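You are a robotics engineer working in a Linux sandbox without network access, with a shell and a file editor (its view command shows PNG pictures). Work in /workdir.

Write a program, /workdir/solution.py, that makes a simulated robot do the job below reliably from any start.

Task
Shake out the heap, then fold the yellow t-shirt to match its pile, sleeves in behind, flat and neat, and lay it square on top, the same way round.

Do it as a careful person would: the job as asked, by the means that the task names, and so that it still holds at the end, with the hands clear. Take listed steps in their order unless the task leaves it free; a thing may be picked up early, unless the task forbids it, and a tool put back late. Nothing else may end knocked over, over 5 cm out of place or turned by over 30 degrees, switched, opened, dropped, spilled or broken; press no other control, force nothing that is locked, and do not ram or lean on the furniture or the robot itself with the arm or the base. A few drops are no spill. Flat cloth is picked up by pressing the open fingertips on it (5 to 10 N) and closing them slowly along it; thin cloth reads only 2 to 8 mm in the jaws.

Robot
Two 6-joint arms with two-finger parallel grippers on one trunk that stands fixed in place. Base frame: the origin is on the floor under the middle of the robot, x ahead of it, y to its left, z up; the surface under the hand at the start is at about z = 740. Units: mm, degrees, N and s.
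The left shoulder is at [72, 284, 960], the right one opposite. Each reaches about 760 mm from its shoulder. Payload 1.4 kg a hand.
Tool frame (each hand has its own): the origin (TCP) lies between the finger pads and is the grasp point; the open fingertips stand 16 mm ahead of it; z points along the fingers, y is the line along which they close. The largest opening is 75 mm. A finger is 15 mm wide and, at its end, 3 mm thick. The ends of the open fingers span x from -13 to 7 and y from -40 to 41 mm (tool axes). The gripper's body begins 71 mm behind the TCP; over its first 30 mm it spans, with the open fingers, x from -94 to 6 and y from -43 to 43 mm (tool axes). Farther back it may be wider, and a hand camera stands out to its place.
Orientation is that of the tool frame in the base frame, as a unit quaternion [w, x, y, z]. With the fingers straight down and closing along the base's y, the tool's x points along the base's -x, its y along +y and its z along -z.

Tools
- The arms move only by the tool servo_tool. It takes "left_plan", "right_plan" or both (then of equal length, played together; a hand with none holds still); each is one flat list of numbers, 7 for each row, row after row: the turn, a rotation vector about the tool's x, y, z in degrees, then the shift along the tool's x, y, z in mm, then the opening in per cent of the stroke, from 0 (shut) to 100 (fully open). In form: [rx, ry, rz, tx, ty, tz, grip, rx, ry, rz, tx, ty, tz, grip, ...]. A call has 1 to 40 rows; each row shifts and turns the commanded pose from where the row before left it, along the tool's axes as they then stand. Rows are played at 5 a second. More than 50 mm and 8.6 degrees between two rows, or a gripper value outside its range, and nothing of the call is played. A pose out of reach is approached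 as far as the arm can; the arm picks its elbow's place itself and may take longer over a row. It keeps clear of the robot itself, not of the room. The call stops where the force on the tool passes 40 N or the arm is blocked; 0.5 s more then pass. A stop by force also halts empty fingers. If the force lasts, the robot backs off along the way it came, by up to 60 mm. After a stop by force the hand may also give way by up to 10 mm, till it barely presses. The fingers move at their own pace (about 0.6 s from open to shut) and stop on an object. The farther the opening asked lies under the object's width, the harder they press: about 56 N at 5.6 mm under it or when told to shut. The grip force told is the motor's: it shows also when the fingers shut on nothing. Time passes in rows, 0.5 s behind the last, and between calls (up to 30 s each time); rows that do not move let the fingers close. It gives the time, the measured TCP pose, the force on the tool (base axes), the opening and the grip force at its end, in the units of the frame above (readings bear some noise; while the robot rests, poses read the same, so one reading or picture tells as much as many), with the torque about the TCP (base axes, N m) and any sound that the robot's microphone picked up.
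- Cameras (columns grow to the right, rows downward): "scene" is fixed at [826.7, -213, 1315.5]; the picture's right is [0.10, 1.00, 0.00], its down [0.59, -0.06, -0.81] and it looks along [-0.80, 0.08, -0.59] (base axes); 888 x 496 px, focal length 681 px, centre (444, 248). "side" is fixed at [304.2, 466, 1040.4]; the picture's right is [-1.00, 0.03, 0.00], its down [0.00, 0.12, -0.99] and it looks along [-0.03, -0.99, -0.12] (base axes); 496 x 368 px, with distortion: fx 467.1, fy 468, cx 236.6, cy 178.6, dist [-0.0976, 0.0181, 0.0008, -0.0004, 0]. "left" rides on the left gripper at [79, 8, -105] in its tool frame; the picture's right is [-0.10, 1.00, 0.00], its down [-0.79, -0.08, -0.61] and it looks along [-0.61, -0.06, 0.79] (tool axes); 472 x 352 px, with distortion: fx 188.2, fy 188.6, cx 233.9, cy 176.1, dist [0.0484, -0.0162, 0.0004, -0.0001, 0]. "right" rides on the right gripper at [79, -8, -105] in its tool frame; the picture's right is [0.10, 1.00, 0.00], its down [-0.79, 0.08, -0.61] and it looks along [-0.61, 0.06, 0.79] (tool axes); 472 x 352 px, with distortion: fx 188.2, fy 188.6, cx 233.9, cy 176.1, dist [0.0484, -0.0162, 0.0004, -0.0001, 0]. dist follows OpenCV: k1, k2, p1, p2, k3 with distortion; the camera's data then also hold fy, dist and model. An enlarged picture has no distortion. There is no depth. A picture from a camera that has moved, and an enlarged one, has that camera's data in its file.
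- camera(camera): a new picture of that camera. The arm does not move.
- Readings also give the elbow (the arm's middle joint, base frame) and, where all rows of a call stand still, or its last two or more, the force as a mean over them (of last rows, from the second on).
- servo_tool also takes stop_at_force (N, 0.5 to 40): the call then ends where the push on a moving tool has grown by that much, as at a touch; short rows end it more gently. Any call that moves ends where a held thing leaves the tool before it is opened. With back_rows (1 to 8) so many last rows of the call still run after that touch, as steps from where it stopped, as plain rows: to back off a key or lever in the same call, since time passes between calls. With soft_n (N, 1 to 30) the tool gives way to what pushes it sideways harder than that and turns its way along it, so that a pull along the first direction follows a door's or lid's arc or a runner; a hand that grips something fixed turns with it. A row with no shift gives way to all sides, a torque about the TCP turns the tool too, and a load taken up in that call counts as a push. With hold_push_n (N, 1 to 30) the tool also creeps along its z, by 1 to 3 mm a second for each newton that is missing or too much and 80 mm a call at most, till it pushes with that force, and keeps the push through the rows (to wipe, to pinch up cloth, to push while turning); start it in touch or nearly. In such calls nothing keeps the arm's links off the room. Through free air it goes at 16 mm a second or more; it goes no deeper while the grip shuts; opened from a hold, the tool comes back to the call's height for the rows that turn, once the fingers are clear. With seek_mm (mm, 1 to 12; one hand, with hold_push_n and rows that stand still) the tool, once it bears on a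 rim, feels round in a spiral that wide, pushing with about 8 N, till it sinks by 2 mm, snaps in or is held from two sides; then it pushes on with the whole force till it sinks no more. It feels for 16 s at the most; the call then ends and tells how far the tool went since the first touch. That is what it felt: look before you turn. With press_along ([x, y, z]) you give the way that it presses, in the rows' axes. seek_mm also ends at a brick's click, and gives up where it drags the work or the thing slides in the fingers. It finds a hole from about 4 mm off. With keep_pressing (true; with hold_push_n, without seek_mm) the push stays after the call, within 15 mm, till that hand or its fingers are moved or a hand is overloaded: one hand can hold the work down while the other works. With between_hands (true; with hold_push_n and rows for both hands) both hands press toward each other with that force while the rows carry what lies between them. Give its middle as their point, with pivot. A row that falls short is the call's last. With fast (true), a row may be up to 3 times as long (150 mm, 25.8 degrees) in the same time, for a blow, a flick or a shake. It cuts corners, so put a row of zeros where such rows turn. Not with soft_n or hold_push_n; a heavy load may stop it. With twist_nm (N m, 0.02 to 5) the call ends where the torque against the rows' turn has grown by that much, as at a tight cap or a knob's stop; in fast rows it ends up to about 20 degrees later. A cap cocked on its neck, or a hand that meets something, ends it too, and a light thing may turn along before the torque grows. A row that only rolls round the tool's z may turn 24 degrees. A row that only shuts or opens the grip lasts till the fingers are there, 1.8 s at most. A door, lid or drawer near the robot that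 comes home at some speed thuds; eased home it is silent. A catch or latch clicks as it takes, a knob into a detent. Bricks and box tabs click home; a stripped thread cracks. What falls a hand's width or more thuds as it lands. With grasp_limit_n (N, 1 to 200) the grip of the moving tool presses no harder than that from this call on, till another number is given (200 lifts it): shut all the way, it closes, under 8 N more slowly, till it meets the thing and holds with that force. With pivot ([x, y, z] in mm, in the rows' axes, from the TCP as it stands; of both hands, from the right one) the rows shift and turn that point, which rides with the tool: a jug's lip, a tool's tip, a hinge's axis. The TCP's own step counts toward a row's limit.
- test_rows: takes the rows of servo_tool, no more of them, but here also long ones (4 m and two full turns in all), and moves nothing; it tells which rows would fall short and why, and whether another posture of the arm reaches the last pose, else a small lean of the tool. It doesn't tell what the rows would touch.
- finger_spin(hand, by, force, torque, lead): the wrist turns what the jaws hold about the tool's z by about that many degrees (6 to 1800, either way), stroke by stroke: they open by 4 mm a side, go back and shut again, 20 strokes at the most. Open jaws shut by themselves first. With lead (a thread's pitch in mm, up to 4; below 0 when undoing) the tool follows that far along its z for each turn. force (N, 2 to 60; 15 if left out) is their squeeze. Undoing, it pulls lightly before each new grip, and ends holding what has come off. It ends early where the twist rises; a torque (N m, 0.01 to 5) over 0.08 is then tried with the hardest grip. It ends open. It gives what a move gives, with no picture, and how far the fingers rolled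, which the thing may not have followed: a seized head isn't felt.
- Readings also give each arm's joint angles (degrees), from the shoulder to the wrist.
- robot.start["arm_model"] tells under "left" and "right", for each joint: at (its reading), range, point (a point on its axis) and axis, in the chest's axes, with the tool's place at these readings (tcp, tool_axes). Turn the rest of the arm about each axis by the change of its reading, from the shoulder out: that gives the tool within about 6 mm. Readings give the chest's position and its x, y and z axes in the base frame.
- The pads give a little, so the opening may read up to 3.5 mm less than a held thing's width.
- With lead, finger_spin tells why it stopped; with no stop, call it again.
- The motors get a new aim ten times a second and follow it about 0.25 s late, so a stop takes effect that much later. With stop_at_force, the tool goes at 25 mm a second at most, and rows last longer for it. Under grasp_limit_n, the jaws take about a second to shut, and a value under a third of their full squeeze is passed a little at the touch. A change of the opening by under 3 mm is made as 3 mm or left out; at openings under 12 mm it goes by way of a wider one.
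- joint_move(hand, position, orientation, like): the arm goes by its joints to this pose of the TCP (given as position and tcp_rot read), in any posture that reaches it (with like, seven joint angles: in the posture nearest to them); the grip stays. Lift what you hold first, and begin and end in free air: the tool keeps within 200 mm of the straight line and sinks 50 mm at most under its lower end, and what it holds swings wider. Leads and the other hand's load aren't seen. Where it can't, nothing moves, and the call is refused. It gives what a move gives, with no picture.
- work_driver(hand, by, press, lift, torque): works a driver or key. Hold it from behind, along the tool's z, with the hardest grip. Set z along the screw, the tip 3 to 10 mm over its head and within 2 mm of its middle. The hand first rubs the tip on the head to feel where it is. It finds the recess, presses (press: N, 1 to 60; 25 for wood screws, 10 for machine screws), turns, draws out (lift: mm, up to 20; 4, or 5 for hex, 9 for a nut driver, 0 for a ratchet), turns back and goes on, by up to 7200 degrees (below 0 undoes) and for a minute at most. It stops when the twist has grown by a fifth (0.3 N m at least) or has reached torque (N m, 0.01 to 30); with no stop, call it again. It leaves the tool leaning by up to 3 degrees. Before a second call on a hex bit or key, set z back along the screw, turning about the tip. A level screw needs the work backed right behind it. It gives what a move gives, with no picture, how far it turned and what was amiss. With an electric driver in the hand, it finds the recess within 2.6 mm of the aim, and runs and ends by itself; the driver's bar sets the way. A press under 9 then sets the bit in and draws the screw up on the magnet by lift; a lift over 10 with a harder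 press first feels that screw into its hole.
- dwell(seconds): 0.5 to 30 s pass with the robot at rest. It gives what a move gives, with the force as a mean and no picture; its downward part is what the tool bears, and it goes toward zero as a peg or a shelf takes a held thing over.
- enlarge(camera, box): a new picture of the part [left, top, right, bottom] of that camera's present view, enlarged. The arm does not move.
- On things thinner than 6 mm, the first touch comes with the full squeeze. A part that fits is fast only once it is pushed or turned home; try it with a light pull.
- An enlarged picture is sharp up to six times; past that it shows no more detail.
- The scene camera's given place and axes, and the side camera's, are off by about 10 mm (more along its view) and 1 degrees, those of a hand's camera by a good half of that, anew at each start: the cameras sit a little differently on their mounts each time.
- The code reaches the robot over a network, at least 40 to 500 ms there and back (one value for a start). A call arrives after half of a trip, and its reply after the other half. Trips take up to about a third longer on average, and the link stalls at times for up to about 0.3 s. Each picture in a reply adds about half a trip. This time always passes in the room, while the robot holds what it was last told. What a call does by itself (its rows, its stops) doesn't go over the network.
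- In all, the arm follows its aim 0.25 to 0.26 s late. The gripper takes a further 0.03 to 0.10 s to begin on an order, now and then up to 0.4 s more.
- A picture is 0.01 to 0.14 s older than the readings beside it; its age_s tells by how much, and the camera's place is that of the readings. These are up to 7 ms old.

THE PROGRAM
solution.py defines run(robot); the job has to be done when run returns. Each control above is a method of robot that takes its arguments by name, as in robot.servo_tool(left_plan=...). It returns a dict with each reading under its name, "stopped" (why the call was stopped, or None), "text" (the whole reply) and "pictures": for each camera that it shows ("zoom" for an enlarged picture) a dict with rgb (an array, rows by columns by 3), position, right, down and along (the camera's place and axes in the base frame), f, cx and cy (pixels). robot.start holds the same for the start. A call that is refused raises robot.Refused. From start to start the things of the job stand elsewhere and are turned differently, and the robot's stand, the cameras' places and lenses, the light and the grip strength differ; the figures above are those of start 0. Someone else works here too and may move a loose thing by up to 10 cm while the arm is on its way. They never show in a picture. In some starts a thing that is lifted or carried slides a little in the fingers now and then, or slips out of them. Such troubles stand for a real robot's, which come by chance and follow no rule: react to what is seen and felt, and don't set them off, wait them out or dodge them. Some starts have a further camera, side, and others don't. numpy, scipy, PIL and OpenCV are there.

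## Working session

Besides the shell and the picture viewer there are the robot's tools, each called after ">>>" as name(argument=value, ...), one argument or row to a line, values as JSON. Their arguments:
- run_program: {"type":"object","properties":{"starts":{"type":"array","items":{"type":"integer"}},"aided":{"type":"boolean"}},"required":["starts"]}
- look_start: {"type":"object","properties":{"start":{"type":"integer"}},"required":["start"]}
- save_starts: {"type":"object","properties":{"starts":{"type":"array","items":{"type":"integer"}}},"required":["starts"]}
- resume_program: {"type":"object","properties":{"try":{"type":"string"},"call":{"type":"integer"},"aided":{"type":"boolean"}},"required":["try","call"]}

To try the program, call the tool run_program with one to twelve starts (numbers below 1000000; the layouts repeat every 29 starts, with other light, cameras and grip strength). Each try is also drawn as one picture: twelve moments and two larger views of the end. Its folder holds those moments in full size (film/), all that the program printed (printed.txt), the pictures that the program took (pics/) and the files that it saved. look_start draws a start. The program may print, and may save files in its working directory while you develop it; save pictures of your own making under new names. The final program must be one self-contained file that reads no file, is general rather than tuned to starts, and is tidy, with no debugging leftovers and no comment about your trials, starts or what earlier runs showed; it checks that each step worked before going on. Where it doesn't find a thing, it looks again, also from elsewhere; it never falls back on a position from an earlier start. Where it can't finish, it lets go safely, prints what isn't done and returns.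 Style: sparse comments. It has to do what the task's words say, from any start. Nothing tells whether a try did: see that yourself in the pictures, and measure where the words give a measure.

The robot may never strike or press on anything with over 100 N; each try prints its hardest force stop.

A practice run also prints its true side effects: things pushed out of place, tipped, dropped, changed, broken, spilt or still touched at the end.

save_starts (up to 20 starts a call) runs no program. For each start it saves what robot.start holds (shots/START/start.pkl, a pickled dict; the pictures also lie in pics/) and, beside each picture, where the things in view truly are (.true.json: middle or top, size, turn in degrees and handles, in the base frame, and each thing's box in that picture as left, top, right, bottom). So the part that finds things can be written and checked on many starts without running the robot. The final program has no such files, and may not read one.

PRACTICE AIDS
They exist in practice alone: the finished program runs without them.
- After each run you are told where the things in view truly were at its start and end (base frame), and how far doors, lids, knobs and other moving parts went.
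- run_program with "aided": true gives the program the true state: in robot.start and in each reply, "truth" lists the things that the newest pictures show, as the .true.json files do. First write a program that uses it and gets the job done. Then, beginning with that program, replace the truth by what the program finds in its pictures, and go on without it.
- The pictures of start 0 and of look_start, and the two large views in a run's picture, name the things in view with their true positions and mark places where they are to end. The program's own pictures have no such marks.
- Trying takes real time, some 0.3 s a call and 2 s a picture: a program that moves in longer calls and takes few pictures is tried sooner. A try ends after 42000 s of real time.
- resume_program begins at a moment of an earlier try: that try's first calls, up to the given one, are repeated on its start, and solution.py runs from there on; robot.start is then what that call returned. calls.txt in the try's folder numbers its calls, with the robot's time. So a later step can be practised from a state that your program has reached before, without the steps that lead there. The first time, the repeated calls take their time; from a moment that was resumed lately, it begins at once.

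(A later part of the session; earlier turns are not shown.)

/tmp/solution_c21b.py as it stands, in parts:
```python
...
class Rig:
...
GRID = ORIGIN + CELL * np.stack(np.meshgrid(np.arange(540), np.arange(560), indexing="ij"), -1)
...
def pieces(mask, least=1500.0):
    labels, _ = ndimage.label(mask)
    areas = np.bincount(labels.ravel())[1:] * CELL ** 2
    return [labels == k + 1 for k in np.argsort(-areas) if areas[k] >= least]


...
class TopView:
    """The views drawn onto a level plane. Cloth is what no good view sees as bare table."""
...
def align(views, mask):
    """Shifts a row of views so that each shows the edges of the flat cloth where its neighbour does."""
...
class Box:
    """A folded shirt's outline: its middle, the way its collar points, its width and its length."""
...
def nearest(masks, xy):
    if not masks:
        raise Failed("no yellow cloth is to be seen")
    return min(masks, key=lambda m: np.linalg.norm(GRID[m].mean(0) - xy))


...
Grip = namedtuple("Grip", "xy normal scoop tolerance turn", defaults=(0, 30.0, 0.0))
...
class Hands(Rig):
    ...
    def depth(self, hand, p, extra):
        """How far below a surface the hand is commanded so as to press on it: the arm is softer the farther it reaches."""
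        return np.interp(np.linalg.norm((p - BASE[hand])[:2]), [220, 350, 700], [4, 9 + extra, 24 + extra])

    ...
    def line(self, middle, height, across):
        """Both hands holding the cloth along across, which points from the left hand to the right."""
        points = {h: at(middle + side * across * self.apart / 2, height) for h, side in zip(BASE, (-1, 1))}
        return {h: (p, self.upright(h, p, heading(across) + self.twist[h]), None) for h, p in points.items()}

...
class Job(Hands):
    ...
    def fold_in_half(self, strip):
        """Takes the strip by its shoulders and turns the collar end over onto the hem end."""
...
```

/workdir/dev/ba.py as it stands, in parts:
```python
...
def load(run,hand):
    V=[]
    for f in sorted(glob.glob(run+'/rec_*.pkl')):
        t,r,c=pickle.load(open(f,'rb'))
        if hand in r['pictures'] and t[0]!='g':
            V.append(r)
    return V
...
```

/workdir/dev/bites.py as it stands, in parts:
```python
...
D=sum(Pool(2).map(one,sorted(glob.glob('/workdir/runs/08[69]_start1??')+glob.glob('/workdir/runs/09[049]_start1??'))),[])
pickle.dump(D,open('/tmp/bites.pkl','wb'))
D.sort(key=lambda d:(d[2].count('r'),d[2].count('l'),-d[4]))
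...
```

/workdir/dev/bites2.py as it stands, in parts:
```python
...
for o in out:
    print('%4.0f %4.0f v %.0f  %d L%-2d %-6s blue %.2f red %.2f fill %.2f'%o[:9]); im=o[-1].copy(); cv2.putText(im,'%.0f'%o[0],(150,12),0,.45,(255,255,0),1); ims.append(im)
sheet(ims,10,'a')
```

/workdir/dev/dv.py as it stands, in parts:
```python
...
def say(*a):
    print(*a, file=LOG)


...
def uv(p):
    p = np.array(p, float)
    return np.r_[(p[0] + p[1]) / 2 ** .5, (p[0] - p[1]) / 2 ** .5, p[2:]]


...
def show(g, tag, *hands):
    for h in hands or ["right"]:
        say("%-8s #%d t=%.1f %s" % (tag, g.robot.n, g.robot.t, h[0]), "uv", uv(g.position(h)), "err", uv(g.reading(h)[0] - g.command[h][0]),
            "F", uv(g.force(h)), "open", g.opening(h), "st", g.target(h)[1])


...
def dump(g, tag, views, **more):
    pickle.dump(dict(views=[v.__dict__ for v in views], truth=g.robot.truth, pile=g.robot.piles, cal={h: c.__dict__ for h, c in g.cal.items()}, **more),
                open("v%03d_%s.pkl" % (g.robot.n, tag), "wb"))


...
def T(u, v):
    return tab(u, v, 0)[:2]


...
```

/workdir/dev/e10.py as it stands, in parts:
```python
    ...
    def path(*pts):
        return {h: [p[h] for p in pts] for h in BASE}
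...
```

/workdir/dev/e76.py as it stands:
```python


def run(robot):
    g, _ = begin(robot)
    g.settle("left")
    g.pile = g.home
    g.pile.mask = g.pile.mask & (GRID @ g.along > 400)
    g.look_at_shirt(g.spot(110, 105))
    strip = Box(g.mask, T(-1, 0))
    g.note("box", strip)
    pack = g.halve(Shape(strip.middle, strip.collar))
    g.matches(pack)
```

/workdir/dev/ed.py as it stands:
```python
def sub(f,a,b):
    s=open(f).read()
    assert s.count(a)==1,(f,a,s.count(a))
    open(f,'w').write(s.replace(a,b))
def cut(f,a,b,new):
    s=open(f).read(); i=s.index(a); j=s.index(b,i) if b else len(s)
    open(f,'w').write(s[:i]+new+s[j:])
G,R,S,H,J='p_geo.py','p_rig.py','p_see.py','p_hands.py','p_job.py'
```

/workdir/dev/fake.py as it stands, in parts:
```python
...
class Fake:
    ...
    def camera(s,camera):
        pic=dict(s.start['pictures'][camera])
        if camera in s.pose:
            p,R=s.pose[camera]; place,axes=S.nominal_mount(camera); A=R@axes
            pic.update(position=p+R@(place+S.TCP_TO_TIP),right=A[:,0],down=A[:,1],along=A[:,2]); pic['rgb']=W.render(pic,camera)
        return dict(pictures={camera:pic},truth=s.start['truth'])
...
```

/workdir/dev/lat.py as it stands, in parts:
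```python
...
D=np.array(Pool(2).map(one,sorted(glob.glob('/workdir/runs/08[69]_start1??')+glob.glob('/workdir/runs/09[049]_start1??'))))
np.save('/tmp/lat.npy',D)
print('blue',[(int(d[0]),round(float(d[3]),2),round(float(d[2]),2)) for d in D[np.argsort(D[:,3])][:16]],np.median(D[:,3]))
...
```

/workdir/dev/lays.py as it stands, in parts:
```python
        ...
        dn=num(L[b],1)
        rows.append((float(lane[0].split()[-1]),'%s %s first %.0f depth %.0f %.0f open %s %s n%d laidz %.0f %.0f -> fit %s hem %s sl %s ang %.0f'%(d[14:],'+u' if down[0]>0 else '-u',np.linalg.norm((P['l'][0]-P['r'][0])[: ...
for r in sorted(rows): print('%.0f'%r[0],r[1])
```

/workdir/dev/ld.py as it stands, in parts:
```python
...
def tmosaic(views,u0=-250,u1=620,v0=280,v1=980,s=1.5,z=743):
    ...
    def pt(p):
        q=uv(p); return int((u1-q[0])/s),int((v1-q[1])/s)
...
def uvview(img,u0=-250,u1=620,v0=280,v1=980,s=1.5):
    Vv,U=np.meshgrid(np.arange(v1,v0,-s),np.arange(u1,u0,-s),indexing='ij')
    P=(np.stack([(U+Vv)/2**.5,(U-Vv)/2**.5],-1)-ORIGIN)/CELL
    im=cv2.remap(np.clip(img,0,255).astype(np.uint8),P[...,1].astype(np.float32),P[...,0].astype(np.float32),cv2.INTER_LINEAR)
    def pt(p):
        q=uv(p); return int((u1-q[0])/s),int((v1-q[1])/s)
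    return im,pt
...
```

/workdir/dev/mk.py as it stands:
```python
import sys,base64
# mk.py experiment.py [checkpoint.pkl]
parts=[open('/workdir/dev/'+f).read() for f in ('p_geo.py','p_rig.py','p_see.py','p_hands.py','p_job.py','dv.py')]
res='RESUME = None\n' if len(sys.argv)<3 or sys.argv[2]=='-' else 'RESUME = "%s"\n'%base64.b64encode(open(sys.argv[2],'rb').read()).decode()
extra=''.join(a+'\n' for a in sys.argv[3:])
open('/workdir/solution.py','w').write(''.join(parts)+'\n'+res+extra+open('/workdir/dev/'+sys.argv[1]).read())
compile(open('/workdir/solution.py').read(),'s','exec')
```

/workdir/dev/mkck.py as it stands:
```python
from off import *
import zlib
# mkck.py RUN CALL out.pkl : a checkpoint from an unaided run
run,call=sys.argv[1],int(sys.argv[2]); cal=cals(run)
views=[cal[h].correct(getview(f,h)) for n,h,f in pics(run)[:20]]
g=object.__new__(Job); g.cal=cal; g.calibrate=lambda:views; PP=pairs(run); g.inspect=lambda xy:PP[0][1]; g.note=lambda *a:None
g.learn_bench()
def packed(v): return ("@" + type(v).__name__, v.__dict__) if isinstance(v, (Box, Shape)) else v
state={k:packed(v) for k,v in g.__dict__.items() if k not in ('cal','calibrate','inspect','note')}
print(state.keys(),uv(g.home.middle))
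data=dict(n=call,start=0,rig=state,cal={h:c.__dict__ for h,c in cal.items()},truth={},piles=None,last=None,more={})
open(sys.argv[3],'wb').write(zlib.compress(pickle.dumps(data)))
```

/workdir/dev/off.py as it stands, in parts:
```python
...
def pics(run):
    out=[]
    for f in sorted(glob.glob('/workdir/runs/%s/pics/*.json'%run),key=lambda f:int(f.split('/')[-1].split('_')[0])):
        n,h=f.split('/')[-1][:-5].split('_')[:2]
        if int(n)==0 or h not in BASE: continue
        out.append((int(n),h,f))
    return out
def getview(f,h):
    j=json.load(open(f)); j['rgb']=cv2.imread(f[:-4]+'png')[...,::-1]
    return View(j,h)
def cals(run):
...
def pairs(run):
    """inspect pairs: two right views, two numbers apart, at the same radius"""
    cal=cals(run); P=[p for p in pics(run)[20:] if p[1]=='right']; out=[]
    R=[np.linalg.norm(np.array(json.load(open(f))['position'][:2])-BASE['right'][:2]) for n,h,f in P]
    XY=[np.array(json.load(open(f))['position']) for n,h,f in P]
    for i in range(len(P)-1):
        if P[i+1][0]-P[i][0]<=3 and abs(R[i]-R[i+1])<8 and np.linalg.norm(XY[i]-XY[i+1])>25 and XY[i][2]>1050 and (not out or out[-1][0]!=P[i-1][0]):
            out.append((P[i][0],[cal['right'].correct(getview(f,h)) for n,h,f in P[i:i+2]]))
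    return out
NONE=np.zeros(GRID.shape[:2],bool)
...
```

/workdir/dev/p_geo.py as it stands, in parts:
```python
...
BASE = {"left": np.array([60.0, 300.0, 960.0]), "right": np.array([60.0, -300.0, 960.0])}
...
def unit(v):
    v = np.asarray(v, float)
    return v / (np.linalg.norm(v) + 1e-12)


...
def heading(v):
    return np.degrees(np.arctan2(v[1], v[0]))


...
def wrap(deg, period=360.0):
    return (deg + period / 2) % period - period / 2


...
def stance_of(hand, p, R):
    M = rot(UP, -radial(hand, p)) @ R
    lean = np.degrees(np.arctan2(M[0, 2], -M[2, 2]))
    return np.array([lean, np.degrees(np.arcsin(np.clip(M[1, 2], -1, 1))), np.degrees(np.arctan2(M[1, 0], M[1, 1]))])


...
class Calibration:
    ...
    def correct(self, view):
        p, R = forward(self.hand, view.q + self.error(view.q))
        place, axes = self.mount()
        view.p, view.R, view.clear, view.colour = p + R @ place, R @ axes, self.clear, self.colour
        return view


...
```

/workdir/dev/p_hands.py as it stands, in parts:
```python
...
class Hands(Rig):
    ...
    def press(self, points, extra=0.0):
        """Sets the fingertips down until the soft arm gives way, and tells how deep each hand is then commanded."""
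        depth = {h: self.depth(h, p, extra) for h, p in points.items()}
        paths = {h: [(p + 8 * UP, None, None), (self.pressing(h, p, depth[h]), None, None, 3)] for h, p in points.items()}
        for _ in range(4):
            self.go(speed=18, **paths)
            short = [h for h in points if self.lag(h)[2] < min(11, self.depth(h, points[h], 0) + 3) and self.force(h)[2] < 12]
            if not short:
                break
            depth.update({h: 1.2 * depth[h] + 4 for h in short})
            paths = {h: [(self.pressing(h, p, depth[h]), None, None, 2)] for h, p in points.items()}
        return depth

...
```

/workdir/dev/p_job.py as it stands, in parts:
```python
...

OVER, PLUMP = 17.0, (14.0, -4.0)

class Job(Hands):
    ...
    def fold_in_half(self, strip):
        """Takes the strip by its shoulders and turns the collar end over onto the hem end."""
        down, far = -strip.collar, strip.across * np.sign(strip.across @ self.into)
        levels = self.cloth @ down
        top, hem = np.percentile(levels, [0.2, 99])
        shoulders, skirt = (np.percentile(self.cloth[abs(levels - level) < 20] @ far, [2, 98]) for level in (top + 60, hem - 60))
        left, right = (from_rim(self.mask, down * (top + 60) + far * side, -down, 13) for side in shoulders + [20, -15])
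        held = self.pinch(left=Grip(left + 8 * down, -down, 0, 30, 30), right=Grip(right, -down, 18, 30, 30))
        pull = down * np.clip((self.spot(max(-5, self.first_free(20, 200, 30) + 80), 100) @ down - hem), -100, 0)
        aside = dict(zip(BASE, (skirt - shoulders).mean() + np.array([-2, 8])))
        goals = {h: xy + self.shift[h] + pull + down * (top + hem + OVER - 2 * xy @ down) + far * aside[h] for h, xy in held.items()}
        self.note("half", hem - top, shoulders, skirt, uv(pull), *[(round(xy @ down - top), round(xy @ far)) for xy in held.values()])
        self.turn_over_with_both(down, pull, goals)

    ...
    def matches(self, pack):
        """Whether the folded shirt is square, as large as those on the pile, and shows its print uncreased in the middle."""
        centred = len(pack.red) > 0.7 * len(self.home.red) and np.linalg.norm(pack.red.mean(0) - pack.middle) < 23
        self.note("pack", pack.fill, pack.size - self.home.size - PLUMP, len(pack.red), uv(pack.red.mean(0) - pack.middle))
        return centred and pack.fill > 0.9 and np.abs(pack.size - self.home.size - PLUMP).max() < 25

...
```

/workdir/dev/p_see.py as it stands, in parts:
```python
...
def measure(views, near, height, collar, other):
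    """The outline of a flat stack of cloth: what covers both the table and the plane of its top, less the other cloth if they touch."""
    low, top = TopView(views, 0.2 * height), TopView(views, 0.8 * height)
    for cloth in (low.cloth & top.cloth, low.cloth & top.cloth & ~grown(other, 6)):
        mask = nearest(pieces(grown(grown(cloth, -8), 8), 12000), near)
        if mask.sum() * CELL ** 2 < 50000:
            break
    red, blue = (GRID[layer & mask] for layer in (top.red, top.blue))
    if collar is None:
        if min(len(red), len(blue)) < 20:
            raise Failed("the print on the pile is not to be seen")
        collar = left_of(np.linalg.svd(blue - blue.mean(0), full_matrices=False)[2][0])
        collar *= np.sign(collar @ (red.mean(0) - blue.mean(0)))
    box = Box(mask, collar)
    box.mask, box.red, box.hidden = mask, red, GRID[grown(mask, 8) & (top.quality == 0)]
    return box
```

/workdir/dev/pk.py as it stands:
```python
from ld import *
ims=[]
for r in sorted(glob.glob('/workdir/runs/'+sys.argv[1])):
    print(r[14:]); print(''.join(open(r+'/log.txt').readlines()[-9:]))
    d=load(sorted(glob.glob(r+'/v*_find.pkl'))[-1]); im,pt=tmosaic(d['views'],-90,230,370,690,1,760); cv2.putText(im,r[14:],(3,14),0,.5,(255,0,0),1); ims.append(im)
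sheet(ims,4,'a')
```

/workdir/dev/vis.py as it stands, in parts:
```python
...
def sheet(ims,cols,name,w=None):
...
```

```bash
cd /workdir/dev; cat > bites3.py <<'EOF'
from off import *
def states():
    if os.path.exists('/tmp/hs.pkl'): return pickle.load(open('/tmp/hs.pkl','rb'))
    D=[d for d in pickle.load(open('/tmp/bites.pkl','rb')) if d[2]!='r' and d[7]<230]; out=[]; seen=set()
    for d in D:
        run,n=d[:2]; P=pics(run)[20:]; cal=cals(run)
        Z={n:json.load(open(f))['position'][2] for n,h,f in P}
        before=[p for p in P if p[0]<n]
        while Z[before[-1][0]]>1050: before.pop()
        while Z[before[-1][0]]<1050: before.pop()
        if (run,before[-1][0]) in seen: continue
        seen.add((run,before[-1][0]))
        V=[cal[h].correct(getview(f,h)) for _,h,f in before[-3:]]
        m=nearest(pieces(TopView(V,4).cloth,9000),T(80,500)); align(V,m); t=TopView(V,4); m=nearest(pieces(t.cloth,9000),T(80,500))
        if Box(m,T(1,0)).size[1]>300: out.append((int(run[9:]),m,t.rgb.astype(np.uint8),d[4],d[3]))
    pickle.dump(out,open('/tmp/hs.pkl','wb')); return out
class Done(Exception): pass
ims=[]
for s,m,rgb,blue,red in states():
    strip=Box(m,T(1,0))
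    if uv(strip.middle)[1]<float(sys.argv[1]) or uv(strip.middle)[1]>float(sys.argv[2]): continue
    g=object.__new__(Job); g.mask=m; g.cloth=GRID[m]; g.into=T(0,1); g.along=T(1,0); g.edge=uv(strip.middle)[1]-112; g.front=np.r_[g.into,g.edge]; g.clutter=NONE
    def close_on(b):
        c=uv(b['right'].p); im,pt=uvview(rgb,int(c[0]-90),int(c[0]+60),int(c[1]-170),int(c[1]+60),.8)
        for h,x in b.items():
            w=unit(x.R[:2,1])*x.opening/2; cv2.line(im,pt(x.p[:2]-w),pt(x.p[:2]+w),(255,0,0),2); cv2.circle(im,pt(x.p[:2]+x.shift),4,(0,0,255),-1)
        x=b['right']; a=wrap(heading(x.R[:2,1])-heading(strip.collar),180)
        print(s,'L%d'%(s%29),c[:2],'r %.0f'%np.linalg.norm((x.p-BASE['right'])[:2]),'ang %.0f'%a,'open %.0f'%x.opening,x.scoop,stance_of('right',x.p,x.R),'left %.0f'%wrap(heading(b['left'].R[:2,1])-heading(strip.collar),180),'blue %.2f red %.2f'%(blue,red))
        cv2.putText(im,'%d %.1f %.1f'%(s,blue,red),(3,14),0,.5,(255,255,0),1); ims.append(im[:286,:186]); raise Done
    g.close_on=close_on
    try: g.fold_in_half(strip)
    except Done: pass
sheet(ims,9,'a')
EOF
time python3 bites3.py 480 999; grep -n "^BASE" p_geo.py
```

```text
103 L16 [251.5 575.1] r 529 ang -45 open 38 True [ -1.6  16.5 100.4] left 0 blue 2.52 red 1.48
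106 L19 [219.9 591.6] r 515 ang -38 open 43 True [-5.  15.9 88.4] left 0 blue 1.09 red 0.94
108 L21 [273.2 572.4] r 545 ang -53 open 43 True [ -2.    8.9 106.7] left 0 blue 1.32 red 1.39
113 L26 [291.2 563.9] r 555 ang 45 open 26 False [19.7 -3.4  9.5] left -8 blue 0.54 red 1.33
114 L27 [279.1 553.2] r 539 ang -45 open 39 True [  0.6  24.4 102.5] left 0 blue 1.12 red 1.25
118 L2 [286.  558.8] r 548 ang 45 open 53 True [14.9 -7.3  9.7] left -8 blue 1.10 red 1.12
121 L5 [297.5 587.3] r 574 ang 52 open 52 True [24.   0.2 -0.4] left -8 blue 1.07 red 1.30
126 L10 [286.8 571.2] r 556 ang 38 open 48 True [14.3 -8.6 14.5] left -8 blue 0.38 red 0.81
135 L19 [261.2 563.7] r 530 ang -30 open 38 True [ -4.4  -0.7 -99.6] left 0 blue 0.60 red 1.26
137 L21 [262.7 574.9] r 538 ang 38 open 51 True [10.5 -7.3 13.6] left -8 blue 0.64 red 1.29
122 L6 [253.  563.5] r 524 ang -38 open 41 True [-4.3  8.1 91.3] left 0 blue 1.22 red 1.10
132 L16 [259.8 568.7] r 532 ang -45 open 35 True [-2.6 12.5 99. ] left 0 blue 1.96 red 1.28
142 L26 [284.9 566.9] r 552 ang -53 open 39 True [  1.9  20.4 108.4] left 0 blue 1.51 red 1.30
143 L27 [284.  557.7] r 546 ang 38 open 26 False [15.4 -4.5 16. ] left -8 blue 0.51 red 1.18
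147 L2 [298.3 554.3] r 556 ang -53 open 37 True [  3.6  24.1 109.7] left 0 blue 1.26 red 1.22
150 L5 [289.5 609.8] r 581 ang 45 open 70 True [23.8 -3.5  8. ] left -15 blue 0.91 red 0.00
150 L5 [282.4 606. ] r 573 ang 52 open 26 False [20.   0.1 -0.3] left -8 blue 1.10 red 0.19
155 L10 [285.5 566.8] r 552 ang 45 open 26 False [15.8 -2.6  9. ] left -8 blue 1.44 red 0.89
161 L16 [248.6 563.5] r 520 ang -38 open 40 True [-4.6  8.  89.6] left 0 blue 1.81 red 1.23
151 L6 [274.6 565.9] r 543 ang -45 open 42 True [ -0.1  20.5 102.6] left 0 blue 1.27 red 1.28
164 L19 [246.7 580.2] r 529 ang 38 open 26 False [11.7 -2.5 12.1] left -8 blue 0.53 red 1.07
166 L21 [269.3 565.1] r 538 ang -53 open 35 True [  0.2  16.6 106.6] left 0 blue 1.26 red 1.32
179 L5 [279.9 617.7] r 578 ang 45 open 26 False [24.  -1.6  3.6] left -8 blue 0.55 red 1.36
16:BASE = {"left": np.array([60.0, 300.0, 960.0]), "right": np.array([60.0, -300.0, 960.0])}
real	0m17.773s
user	0m18.127s
sys	0m0.425s
```

View /workdir/v/a.jpg

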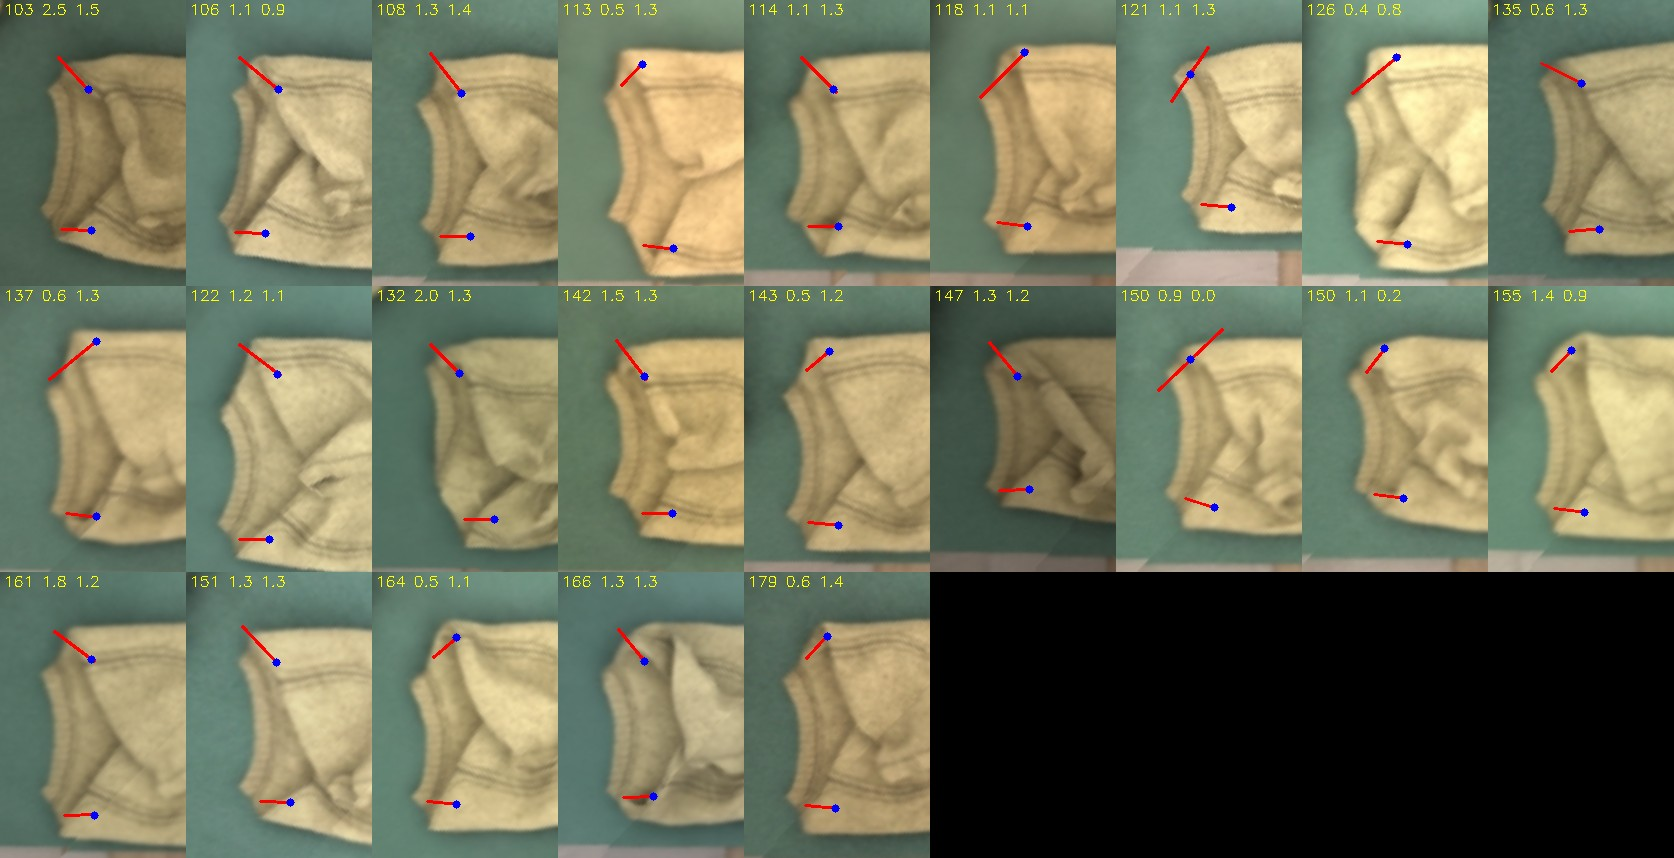

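```bash
cd /workdir/dev; python3 - <<'EOF'
from ed import *
sub(J,'right=Grip(right, -down, 18, 30, 30))','right=Grip(right, far - down, 18, 30, 30))')
EOF
time python3 bites3.py 0 480 | cut -c1-120; python3 bites3.py 480 999
```

```text
100 L13 [287.9 510.9] r 525 ang -45 open 33 True [  2.4  24.3 106.7] left 0 blue 1.56 red 1.53
101 L14 [294.2 498.8] r 524 ang -53 open 41 True [ -1.5   9.  109.9] left 0 blue 1.36 red 1.01
101 L14 [296.2 516.1] r 534 ang -45 open 40 True [  0.4  20.5 104.2] left 0 blue 1.71 red 1.16
102 L15 [260.4 540.9] r 517 ang -45 open 38 True [  1.8  20.4 108.1] left 0 blue 1.32 red 1.23
102 L15 [271.2 515. ] r 512 ang -45 open 39 True [  0.8  20.5 105.4] left 0 blue 1.44 red 1.05
104 L17 [275.1 514.7] r 515 ang -45 open 40 True [  0.9  24.4 103.1] left 0 blue 1.15 red 1.36
105 L18 [274.8 520.8] r 518 ang -45 open 41 True [  1.2  24.4 104. ] left 0 blue 0.99 red 0.77
107 L20 [292.3 521.8] r 534 ang -53 open 39 True [  3.6  20.2 113.4] left 0 blue 0.95 red 0.84
109 L22 [276.7 513.2] r 516 ang -45 open 41 True [  3.3  24.2 109. ] left 0 blue 1.08 red 1.16
110 L23 [274.3 519.5] r 517 ang -45 open 37 True [  1.1  20.4 106.2] left 0 blue 1.68 red 1.27
111 L24 [278.7 540.7] r 532 ang -45 open 41 True [  1.7  28.3 103.1] left 0 blue 1.24 red 1.38
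112 L25 [284.6 528.1] r 530 ang -45 open 37 True [-1.2 20.4 99.5] left 0 blue 0.95 red 1.38
115 L28 [311.7 516.6] r 548 ang -45 open 40 True [  2.6  20.3 110.4] left 0 blue 1.46 red 1.28
116 L0 [274.4 515. ] r 515 ang -45 open 42 True [  1.5  24.3 104.7] left 0 blue 1.30 red 1.06
117 L1 [327.2 506.3] r 557 ang -53 open 37 True [  3.4  20.2 112.6] left 0 blue 1.33 red 1.51
119 L3 [276.  527.8] r 523 ang -45 open 43 True [  0.6  24.4 102.5] left 0 blue 1.47 red 1.19
120 L4 [288.  519.6] r 529 ang -45 open 39 True [ -0.5  20.5 101.6] left 0 blue 1.39 red 1.07
123 L7 [286.5 516.9] r 526 ang -45 open 38 True [  0.4  24.4 101.9] left 0 blue 0.94 red 1.31
123 L7 [290.3 525. ] r 534 ang -45 open 41 True [  0.6  20.5 104.6] left 0 blue 1.48 red 1.25
124 L8 [308.9 526.5] r 550 ang -53 open 37 True [  1.9  16.5 112.7] left 0 blue 1.48 red 0.95
125 L9 [271.1 542.3] r 526 ang -45 open 37 True [ -0.2  20.5 102.2] left 0 blue 1.71 red 1.19
127 L11 [293. 514.] r 530 ang -45 open 41 True [  0.2  20.5 103.7] left 0 blue 1.14 red 0.99
128 L12 [277.8 499. ] r 510 ang -53 open 41 True [  3.6  20.2 113.2] left 0 blue 0.82 red 0.97
129 L13 [284.9 510. ] r 521 ang -45 open 39 True [  2.2  24.3 106.4] left 0 blue 1.45 red 1.21
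136 L20 [280.  524.6] r 525 ang -45 open 44 True [ -0.8  20.5 100.7] left 0 blue 1.23 red 0.98
138 L22 [294.1 505.4] r 527 ang -45 open 41 True [  1.1  24.4 103.7] left 0 blue 0.85 red 1.11
140 L24 [297.8 513.1] r 534 ang -53 open 33 True [  1.4  16.5 110.8] left 0 blue 1.75 red 1.32
141 L25 [286.3 529.4] r 532 ang -45 open 38 True [ -0.4  24.4 100.1] left 0 blue 1.28 red 0.50
144 L28 [306.7 531.1] r 551 ang -45 open 38 True [  2.2  20.4 109.2] left 0 blue 1.13 red 1.18
145 L0 [275.4 523.8] r 520 ang -45 open 40 True [  0.6  20.5 104.7] left 0 blue 1.37 red 1.25
145 L0 [279.6 526.1] r 525 ang -45 open 43 True [  1.6  24.3 104.8] left 0 blue 1.60 red 1.27
146 L1 [333.9 515.6] r 567 ang -53 open 37 True [  6.   23.7 115.7] left 0 blue 1.45 red 1.32
148 L3 [282.8 531. ] r 530 ang -45 open 37 True [-0.5 24.4 99.7] left 0 blue 1.23 red 1.21
149 L4 [291.6 518.8] r 532 ang -45 open 37 True [  2.4  24.3 106.7] left 0 blue 1.61 red 1.45
152 L7 [299.7 498.7] r 529 ang -45 open 38 True [  2.   24.3 105.9] left 0 blue 1.39 red 1.28
153 L8 [306.3 519.2] r 545 ang -45 open 35 True [  2.7  24.3 107.5] left 0 blue 1.29 red 1.22
154 L9 [272.6 541.5] r 527 ang -45 open 40 True [  1.6  24.3 104.8] left 0 blue 1.72 red 1.15
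156 L11 [280.7 505.9] r 516 ang -45 open 35 True [ -0.   20.5 102.9] left 0 blue 1.01 red 1.18
157 L12 [274.1 510.3] r 512 ang -45 open 45 True [  1.8  20.4 108.2] left 0 blue 1.20 red 1.20
158 L13 [280.9 504.2] r 515 ang -45 open 40 True [ -0.2  20.5 102.4] left 0 blue 0.83 red 1.33
159 L14 [285.9 510.2] r 522 ang -45 open 41 True [  2.8  24.2 107.7] left 0 blue 1.43 red 1.37
165 L20 [286.7 518.8] r 527 ang -45 open 41 True [  0.3  24.4 101.7] left 0 blue 1.15 red 1.32
103 L16 [251.3 575.2] r 529 ang -53 open 38 True [ -0.6  12.8 107.9] left 0 blue 2.52 red 1.48
106 L19 [219.6 591.9] r 515 ang -45 open 43 True [-3.2 12.4 96. ] left 0 blue 1.09 red 0.94
108 L21 [273.2 572.4] r 545 ang -53 open 43 True [ -2.    8.9 106.7] left 0 blue 1.32 red 1.39
113 L26 [294.  567.4] r 559 ang -53 open 45 True [  3.4  24.2 109.2] left 0 blue 0.54 red 1.33
114 L27 [279.1 553.2] r 539 ang -45 open 39 True [  0.6  24.4 102.5] left 0 blue 1.12 red 1.25
118 L2 [281.2 566.4] r 548 ang -53 open 40 True [  0.8  16.6 108.6] left 0 blue 1.10 red 1.12
121 L5 [294.8 589.7] r 573 ang -68 open 34 True [ 16.   33.  -54.6] left 0 blue 1.07 red 1.30
126 L10 [284.2 578.4] r 558 ang -60 open 44 True [  4.   20.1 114.5] left 0 blue 0.38 red 0.81
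135 L19 [261.3 564.4] r 531 ang -53 open 39 True [ -0.7  16.6 103.4] left 0 blue 0.60 red 1.26
137 L21 [258.8 582. ] r 539 ang -53 open 42 True [ -1.4  12.7 104.2] left 0 blue 0.64 red 1.29
122 L6 [253.5 564.5] r 525 ang -45 open 43 True [-1.9 16.5 99.1] left 0 blue 1.22 red 1.10
132 L16 [259.8 568.7] r 532 ang -45 open 35 True [-2.6 12.5 99. ] left 0 blue 1.96 red 1.28
142 L26 [284.9 566.9] r 552 ang -53 open 39 True [  1.9  20.4 108.4] left 0 blue 1.51 red 1.30
143 L27 [285.9 560. ] r 549 ang -53 open 42 True [  0.4  16.6 107.2] left 0 blue 0.51 red 1.18
147 L2 [298.3 554.3] r 556 ang -53 open 37 True [  3.6  24.1 109.7] left 0 blue 1.26 red 1.22
150 L5 [288.2 611.7] r 581 ang -68 open 37 True [ 17.1  32.4 -52.5] left 0 blue 0.91 red 0.00
150 L5 [282.9 606.8] r 574 ang -60 open 38 True [  9.3  31.1 116. ] left 0 blue 1.10 red 0.19
155 L10 [285.8 567.2] r 552 ang -53 open 37 True [  3.1  24.2 108.5] left 0 blue 1.44 red 0.89
161 L16 [248.4 563.7] r 520 ang -45 open 40 True [-2.4 16.4 97.4] left 0 blue 1.81 red 1.23
151 L6 [274.  565.8] r 542 ang -53 open 41 True [ -1.6   9.  109.5] left 0 blue 1.27 red 1.28
164 L19 [248.3 582.2] r 531 ang -53 open 41 True [ -0.9  16.6 102.8] left 0 blue 0.53 red 1.07
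166 L21 [269.3 565.1] r 538 ang -53 open 35 True [  0.2  16.6 106.6] left 0 blue 1.26 red 1.32
179 L5 [280.7 620.1] r 580 ang -75 open 41 True [ 15.8  28.5 -50.9] left 0 blue 0.55 red 1.36
real	0m4.275s
user	0m4.422s
sys	0m0.058s
```

View /workdir/v/a.jpg

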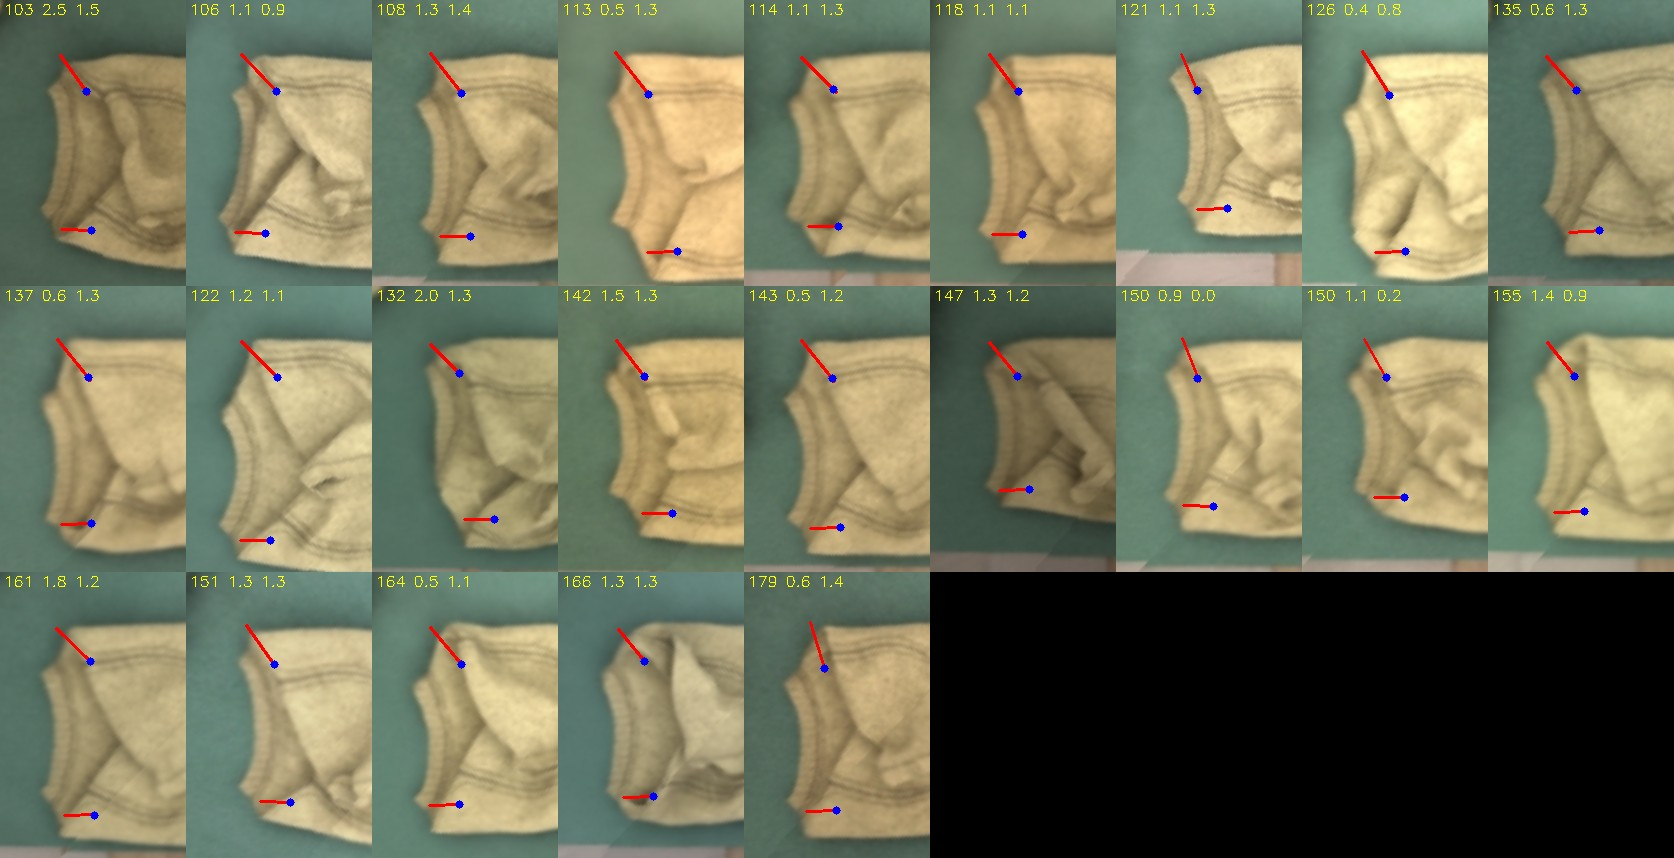

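```bash
cd /workdir/dev; python3 - <<'EOF'
from ed import *
sub(S,'box.mask, box.red, box.hidden = mask, red, GRID','box.mask, box.red, box.blue, box.hidden = mask, red, blue, GRID')
sub(J,'''        centred = len(pack.red) > 0.7 * len(self.home.red) and np.linalg.norm(pack.red.mean(0) - pack.middle) < 23
''','''        smooth = len(pack.red) > 0.7 * len(self.home.red) and len(pack.blue) > 0.7 * len(self.home.blue)
        centred = smooth and np.linalg.norm(pack.red.mean(0) - pack.middle) < 23
''')
sub(J,'len(pack.red), uv(','len(pack.red) / len(self.home.red), len(pack.blue) / len(self.home.blue), uv(')
sub(J,'PLUMP).max() < 25','PLUMP).max() < 19')
sub(J,'17.0, (14.0, -4.0)','17.0, (21.0, -4.0)')
sub(H,'1.2 * depth[h] + 4 for h','min(1.4 * depth[h], 1.2 * depth[h] + 4) for h')
import numpy as np
np.set_printoptions(precision=2,suppress=True,linewidth=200)
D=np.load('/tmp/lat.npy'); E=D[~np.isnan(D[:,-1])]
print('s L turn width lat red cen v | mid-lat mid-long neck-lat neck-long')
for d in E[np.argsort(E[:,10])]: print(*['%5.0f'%x for x in d[[0,1,5,6,7,8,9,10,11,12,13,14]]])
for col in (11,12):
  for X in ([10],[10,6],[10,6,5,7],[10,6,8]):
    A=np.c_[np.ones(len(E)),E[:,X]-E[:,X].mean(0)]; c=np.linalg.lstsq(A,E[:,col],rcond=None)[0]; print(col,X,c,E[:,col].std(),(E[:,col]-A@c).std(),E[:,X].mean(0))
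EOF
python3 mkck.py 099_start164 223 /tmp/c164.pkl; python3 mkck.py 094_start150 188 /tmp/c150.pkl; python3 mk.py e76.py /tmp/c150.pkl
```

```text
s L turn width lat red cen v | mid-lat mid-long neck-lat neck-long
  156    11     6   188    11     9    -0   431    -9   -18   -18    67
  138    22    18   192    93    13     4   437    -8   -17    -9    69
  157    12     1   191    27    17     4   438    -3   -15   -10    71
  128    12     5   189    37     9     1   444     1   -18    -2    66
  158    13    13   196    72     2     1   449    -0   -14   -14    82
  159    14    21   175    81     8    -1   452    -3   -14   -11    72
  129    13    13   183    54    -0     0   457    -4    -7   -20    82
  120     4    22   189    87    -2     1   459     3    -1   -12    89
  152     7    10   170    46    14     2   461    11   -10     4    78
  145     0     7   184    14    13     2   461    -4   -19    -6    72
  136    20    11   198    48    11     4   470   -10   -15   -43    72
  165    20    14   186    57    14     3   471     3   -13    13    68
  148     3    10   184    49     2     1   473    -0    -6     5    83
  122     6     2   194     5     8     4   480     5   -13     3    77
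  123     7     9   188    40     6     2   487     3   -16   -15    81
  149     4    19   168    88    13     1   491     6    -5     8    82
  146     1    11   167    45     2    -2   495     5    -1   -15   102
  141    25     8   192    29    12    -0   496    15   -18    17    67
  124     8     5   196    22    13     1   497     6   -14    19    78
  140    24     4   168    31     7    -2   500     6   -11     4    70
  147     2    20   167    78    21     5   504    -1    -9     5    85
  153     8    16   160    65    11     1   516    20    -6    23    92
  154     9    -0   192     8     2     0   517     6    -8    13    95
  155    10     8   173    38     8     3   524    -1    -2   -12    81
  143    27    -4   190   -11    -2     2   529     4   -10    -4    81
  125     9     7   185    31     1    -0   535     8   -14    -1    72
  161    16    24   194   101     2     1   536     3   -10   -11    83
  151     6     7   179    31    17     2   542     5   -13     7    90
  127    11     2   209    -1    12     2   544    -8    -3   -11    93
  164    19     9   191    43    -6    -2   579     1     9   -20    93
  142    26    16   187    68     5     0   586    -2    -7   -12    99
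  132    16    18   178    73    18     0   587     7    15    17   107
  179     5    14   189    58    -8    -1   592    11    -1   -19    96
  166    21     8   191    36    14     2   593     0    -4    -1    98
  150     5    15   172    64     7    -0   611    10    -0     2    92
11 [10] [2.47 0.05] 6.6092802981575565 6.155176137885511 [504.09]
11 [10, 6] [ 2.47  0.05 -0.26] 6.6092802981575565 5.503557533726526 [504.09 184.47]
11 [10, 6, 5, 7] [ 2.47  0.05 -0.28 -0.41  0.07] 6.6092802981575565 5.396672903730496 [504.09 184.47  10.59  46.14]
11 [10, 6, 8] [ 2.47  0.04 -0.28 -0.14] 6.6092802981575565 5.424494723444304 [504.09 184.47   7.8 ]
12 [10] [-8.75  0.1 ] 7.613717946925497 5.702979926523674 [504.09]
12 [10, 6] [-8.75  0.1  -0.13] 7.613717946925497 5.524359518435816 [504.09 184.47]
12 [10, 6, 5, 7] [-8.75  0.1  -0.08  0.08  0.04] 7.613717946925497 5.329101388209101 [504.09 184.47  10.59  46.14]
12 [10, 6, 8] [-8.75  0.09 -0.16 -0.2 ] 7.613717946925497 5.364716339795522 [504.09 184.47   7.8 ]
dict_keys(['front', 'into', 'along', 'edge', 'margin', 'mask', 'middle', 'clutter', 'pile', 'home']) [377.7 688.6]
dict_keys(['front', 'into', 'along', 'edge', 'margin', 'mask', 'middle', 'clutter', 'pile', 'home']) [456.1 588.3]
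```

>>> resume_program(
  try="094_start150",
  call=188,
  aided=true,
)

```text
start 150: the program ran to its end; ended at 278 s after 33 calls; force stops 0; side effects: none; picture: runs/101_start150/film.png
truly, at the start (base frame, mm): yellow t-shirt middle [434.0, -351.0, 773.0], its own corners (two of the hem, then the upper outer ends) [[509.0, -405.0, 750.0], [469.0, -331.0, 741.0], [424.0, -248.0, 745.0], [402.0, -441.0, 741.0]], the middle of its top edge [346.0, -320.0, 745.0], 21% lying open; steel pot middle [233.0, -573.0, 768.0], turned 135.0 degrees; brass sieve middle [171.0, -614.0, 764.0], turned 135.0 degrees
truly, at the end (base frame, mm): yellow t-shirt middle [409.0, -374.0, 755.0], its own corners (two of the hem, then the upper outer ends) [[367.0, -423.0, 747.0], [375.0, -372.0, 753.0], [415.0, -438.0, 762.0], [395.0, -360.0, 745.0]], the middle of its top edge [314.0, -431.0, 742.0], 28% lying open; door middle [511.0, 440.0, 999.0], turned to 0.0 degrees (shut 0.0, open 100.0); steel pot middle [233.0, -573.0, 768.0], turned 135.0 degrees; door lever middle [715.0, 236.0, 1021.0], turned to -0.0 degrees (shut 0.0, open 40.0)
truly, parts that move: door turns from 0 (shut) to 100 (open) degrees: 0 at the start, 0 to 0 on the way, 0 at the end; door lever turns from 0 (shut) to 40 (open) degrees: -0 at the start, -0 to -0 on the way, -0 at the end
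```

```bash
cd /workdir/dev; python3 mk.py e76.py /tmp/c164.pkl
```

```text
(no output)
```

>>> resume_program(
  try="099_start164",
  call=223,
  aided=true,
)

```text
start 164: the program ran to its end; ended at 311 s after 28 calls; force stops 0; side effects: none; picture: runs/102_start164/film.png
truly, at the start (base frame, mm): yellow t-shirt middle [365.0, -349.0, 773.0], its own corners (two of the hem, then the upper outer ends) [[290.0, -295.0, 750.0], [330.0, -369.0, 741.0], [375.0, -452.0, 745.0], [397.0, -259.0, 741.0]], the middle of its top edge [453.0, -380.0, 745.0], 21% lying open; steel pot middle [163.0, -573.0, 768.0], turned 135.0 degrees; brass sieve middle [100.0, -614.0, 764.0], turned 135.0 degrees
truly, at the end (base frame, mm): yellow t-shirt middle [408.0, -364.0, 755.0], its own corners (two of the hem, then the upper outer ends) [[338.0, -402.0, 750.0], [336.0, -363.0, 753.0], [400.0, -385.0, 771.0], [400.0, -359.0, 745.0]], the middle of its top edge [357.0, -383.0, 776.0], 30% lying open; door middle [440.0, 440.0, 999.0], turned to 0.0 degrees (shut 0.0, open 100.0); door lever middle [644.0, 236.0, 1021.0], turned to -0.0 degrees (shut 0.0, open 40.0); steel pot middle [163.0, -573.0, 768.0], turned 135.0 degrees
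truly, parts that move: door turns from 0 (shut) to 100 (open) degrees: 0 at the start, 0 to 0 on the way, 0 at the end; door lever turns from 0 (shut) to 40 (open) degrees: -0 at the start, -0 to -0 on the way, -0 at the end
```

```bash
cd /workdir/dev; cat /workdir/runs/10[12]_*/log.txt; python3 pk.py '10[012]_*' >/dev/null
```

```text
== shirt #196 t=245 real 622 top 780.0 open 0.48
    box [110. 547.] theta 181 [157. 386.] fill 0.99
    aim left [-1.  1.] 0.97 [3. 1. 5.]
    aim right [  7. -10.] 0.96 [-1. -4.  4.]
pressed  #200 t=251.2 l uv [285. 504. 749.] err [ 3. 21. 30.] F [-1. -0.  5.] open 25.9 st [44. -3.  3.]
pressed  #200 t=251.2 r uv [300. 603. 750.] err [11.  9. 25.] F [-2.  0.  6.] open 37.8 st [ 23.  33. -53.]
closed   #201 t=252.6 l uv [278. 505. 749.] err [ 7. 24. 33.] F [-0.  1.  4.] open 1.6 st [44. -3.  3.]
closed   #201 t=252.6 r uv [299. 594. 749.] err [17. 17. 27.] F [1. 1. 6.] open 1.9 st [ 23.  33. -53.]
pinched  #202 t=253.4 l uv [275. 499. 763.] err [3. 2. 6.] F [-0. -1. -0.] open 1.0 st [44. -3.  3.]
pinched  #202 t=253.4 r uv [292. 587. 764.] err [-0.  1.  5.] F [-1. -2. -1.] open 1.9 st [ 23.  33. -53.]
    aim left [7. 4.] 0.97 [ -3.   1. -11.]
pressed  #205 t=257.0 l uv [285. 509. 749.] err [-2. 21. 31.] F [0. 1. 4.] open 26.2 st [44. -3.  3.]
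closed   #206 t=258.4 l uv [280. 510. 749.] err [ 3. 24. 34.] F [1. 1. 4.] open 3.5 st [44. -3.  3.]
pinched  #207 t=259.3 l uv [279. 505. 762.] err [2. 2. 5.] F [ 0. -4.  0.] open 3.5 st [44. -3.  3.]
    half 383.9 [470. 620.] [469. 618.] [79.  2.] (34, 494) (18, 589)
halved   #208 t=264.2 l uv [ 18. 499. 774.] err [ 1.  6. 14.] F [ 2. -2.  1.] open 3.5 st [64.  8. 13.]
halved   #208 t=264.2 r uv [  9. 587. 765.] err [2. 0. 5.] F [ 1. -2.  1.] open 1.9 st [ 32.  48. -65.]
== shirt #217 t=274 real 756 top 779.0 open 0.28
== find #221 t=278 real 759 top 779.0 open 0.28 (455, 604, 89)
    box [ 13. 539.] theta 194 [179. 209.] fill 0.92
    pack 0.92 [-5. 18.] 1.37 1.7 [-25.   3.]
== shirt #231 t=284 real 5 top 787.0 open 0.5
    box [ 75. 523.] theta 178 [170. 386.] fill 0.97
    aim left [ 4. 10.] 0.97 [2. 2. 1.]
    aim right [-6.  0.] 0.93 [ 2. -2.  6.]
pressed  #235 t=290.4 l uv [250. 474. 752.] err [-2. 22. 34.] F [-1.  1.  6.] open 25.5 st [33.  1. -2.]
pressed  #235 t=290.4 r uv [244. 578. 745.] err [ 8.  3. 20.] F [1. 2. 5.] open 40.0 st [  4.  17. 103.]
closed   #236 t=291.9 l uv [242. 477. 752.] err [ 1. 25. 37.] F [1. 1. 6.] open 1.8 st [33.  1. -2.]
closed   #236 t=291.9 r uv [241. 570. 745.] err [16.  9. 22.] F [-0.  2.  5.] open 3.1 st [  4.  17. 103.]
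pinched  #237 t=292.8 l uv [242. 466. 758.] err [2. 0. 2.] F [ 0. -3.  1.] open 1.8 st [33.  1. -2.]
pinched  #237 t=292.8 r uv [228. 561. 751.] err [-4. -6. -6.] F [-0. -1.  0.] open 3.1 st [  4.  17. 103.]
    half 383.32 [444. 604.] [451. 606.] [100.  -3.] (30, 464) (38, 568)
halved   #238 t=297.9 l uv [  4. 479. 769.] err [2. 2. 9.] F [ 1. -1.  1.] open 1.6 st [64.  8.  0.]
halved   #238 t=297.9 r uv [  5. 582. 765.] err [2. 1. 5.] F [-0.  0.  1.] open 3.1 st [ 8. 40. 78.]
== shirt #247 t=308 real 99 top 784.0 open 0.3
== find #251 t=311 real 101 top 784.0 open 0.3 (392, 692, 81) (400, 685, 83)
    box [ 23. 540.] theta 207 [189. 203.] fill 0.94
    pack 0.94 [ 3. 14.] 1.26 0.8 [18. 18.]
```

View /workdir/v/a.jpg

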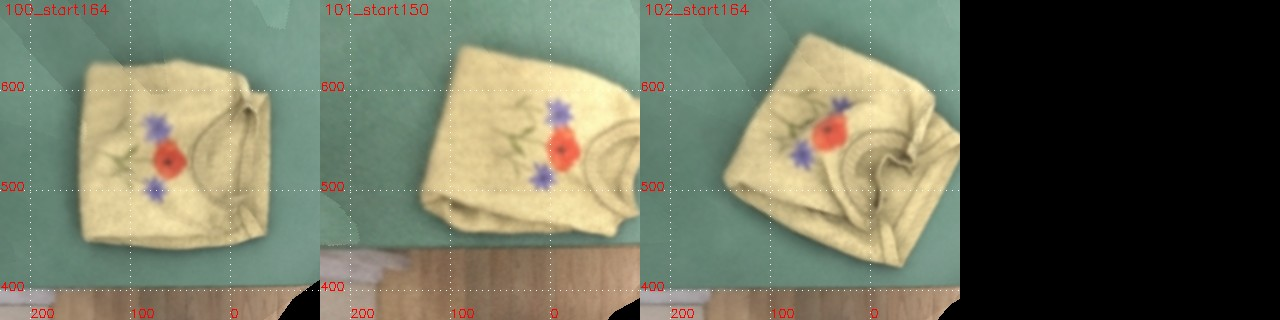

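```bash
cd /workdir/dev; cat > e77.py <<'EOF'


_go = Rig.go
def snap(g):
    for c in ("left", "right"):
        g.robot.camera(camera=c)
    t = g.robot.shirt
    say("   truth", uv(t["centre"]), "neck", uv(t["neck"]), *[uv(c) for c in t["own_corners"][:2]])
def go(g, speed=60.0, turn=12.0, guard=None, **paths):
    if len(paths) < 2 or len(paths["right"]) != 5:
        return _go(g, speed, turn, guard, **paths)
    snap(g)
    for a, b in [(0, 2), (2, 3), (3, 4), (4, 5)]:
        _go(g, speed, turn, guard, **{h: p[a:b] for h, p in paths.items()})
        show(g, "step", *BASE)
        snap(g)
Rig.go = go
EOF
cat e76.py >> e77.py; python3 mk.py e77.py /tmp/c164.pkl; cat > rel.py <<'EOF'
from off import *
run=sys.argv[1]; P=pics(run)[:-5][-10:]
print(''.join(open('/workdir/runs/%s/log.txt'%run).readlines()[-22:]))
ims=[cv2.imread(f[:-4]+'png')[:260,50:430,::-1] for k in BASE for n,h,f in P if h==k]
d=load(sorted(glob.glob('/workdir/runs/'+run+'/v*_find.pkl'))[-1]); im,pt=tmosaic(d['views'],-150,230,410,670,1,760)
sheet(ims+[im],5,'a')
EOF
```

```text
(no output)
```

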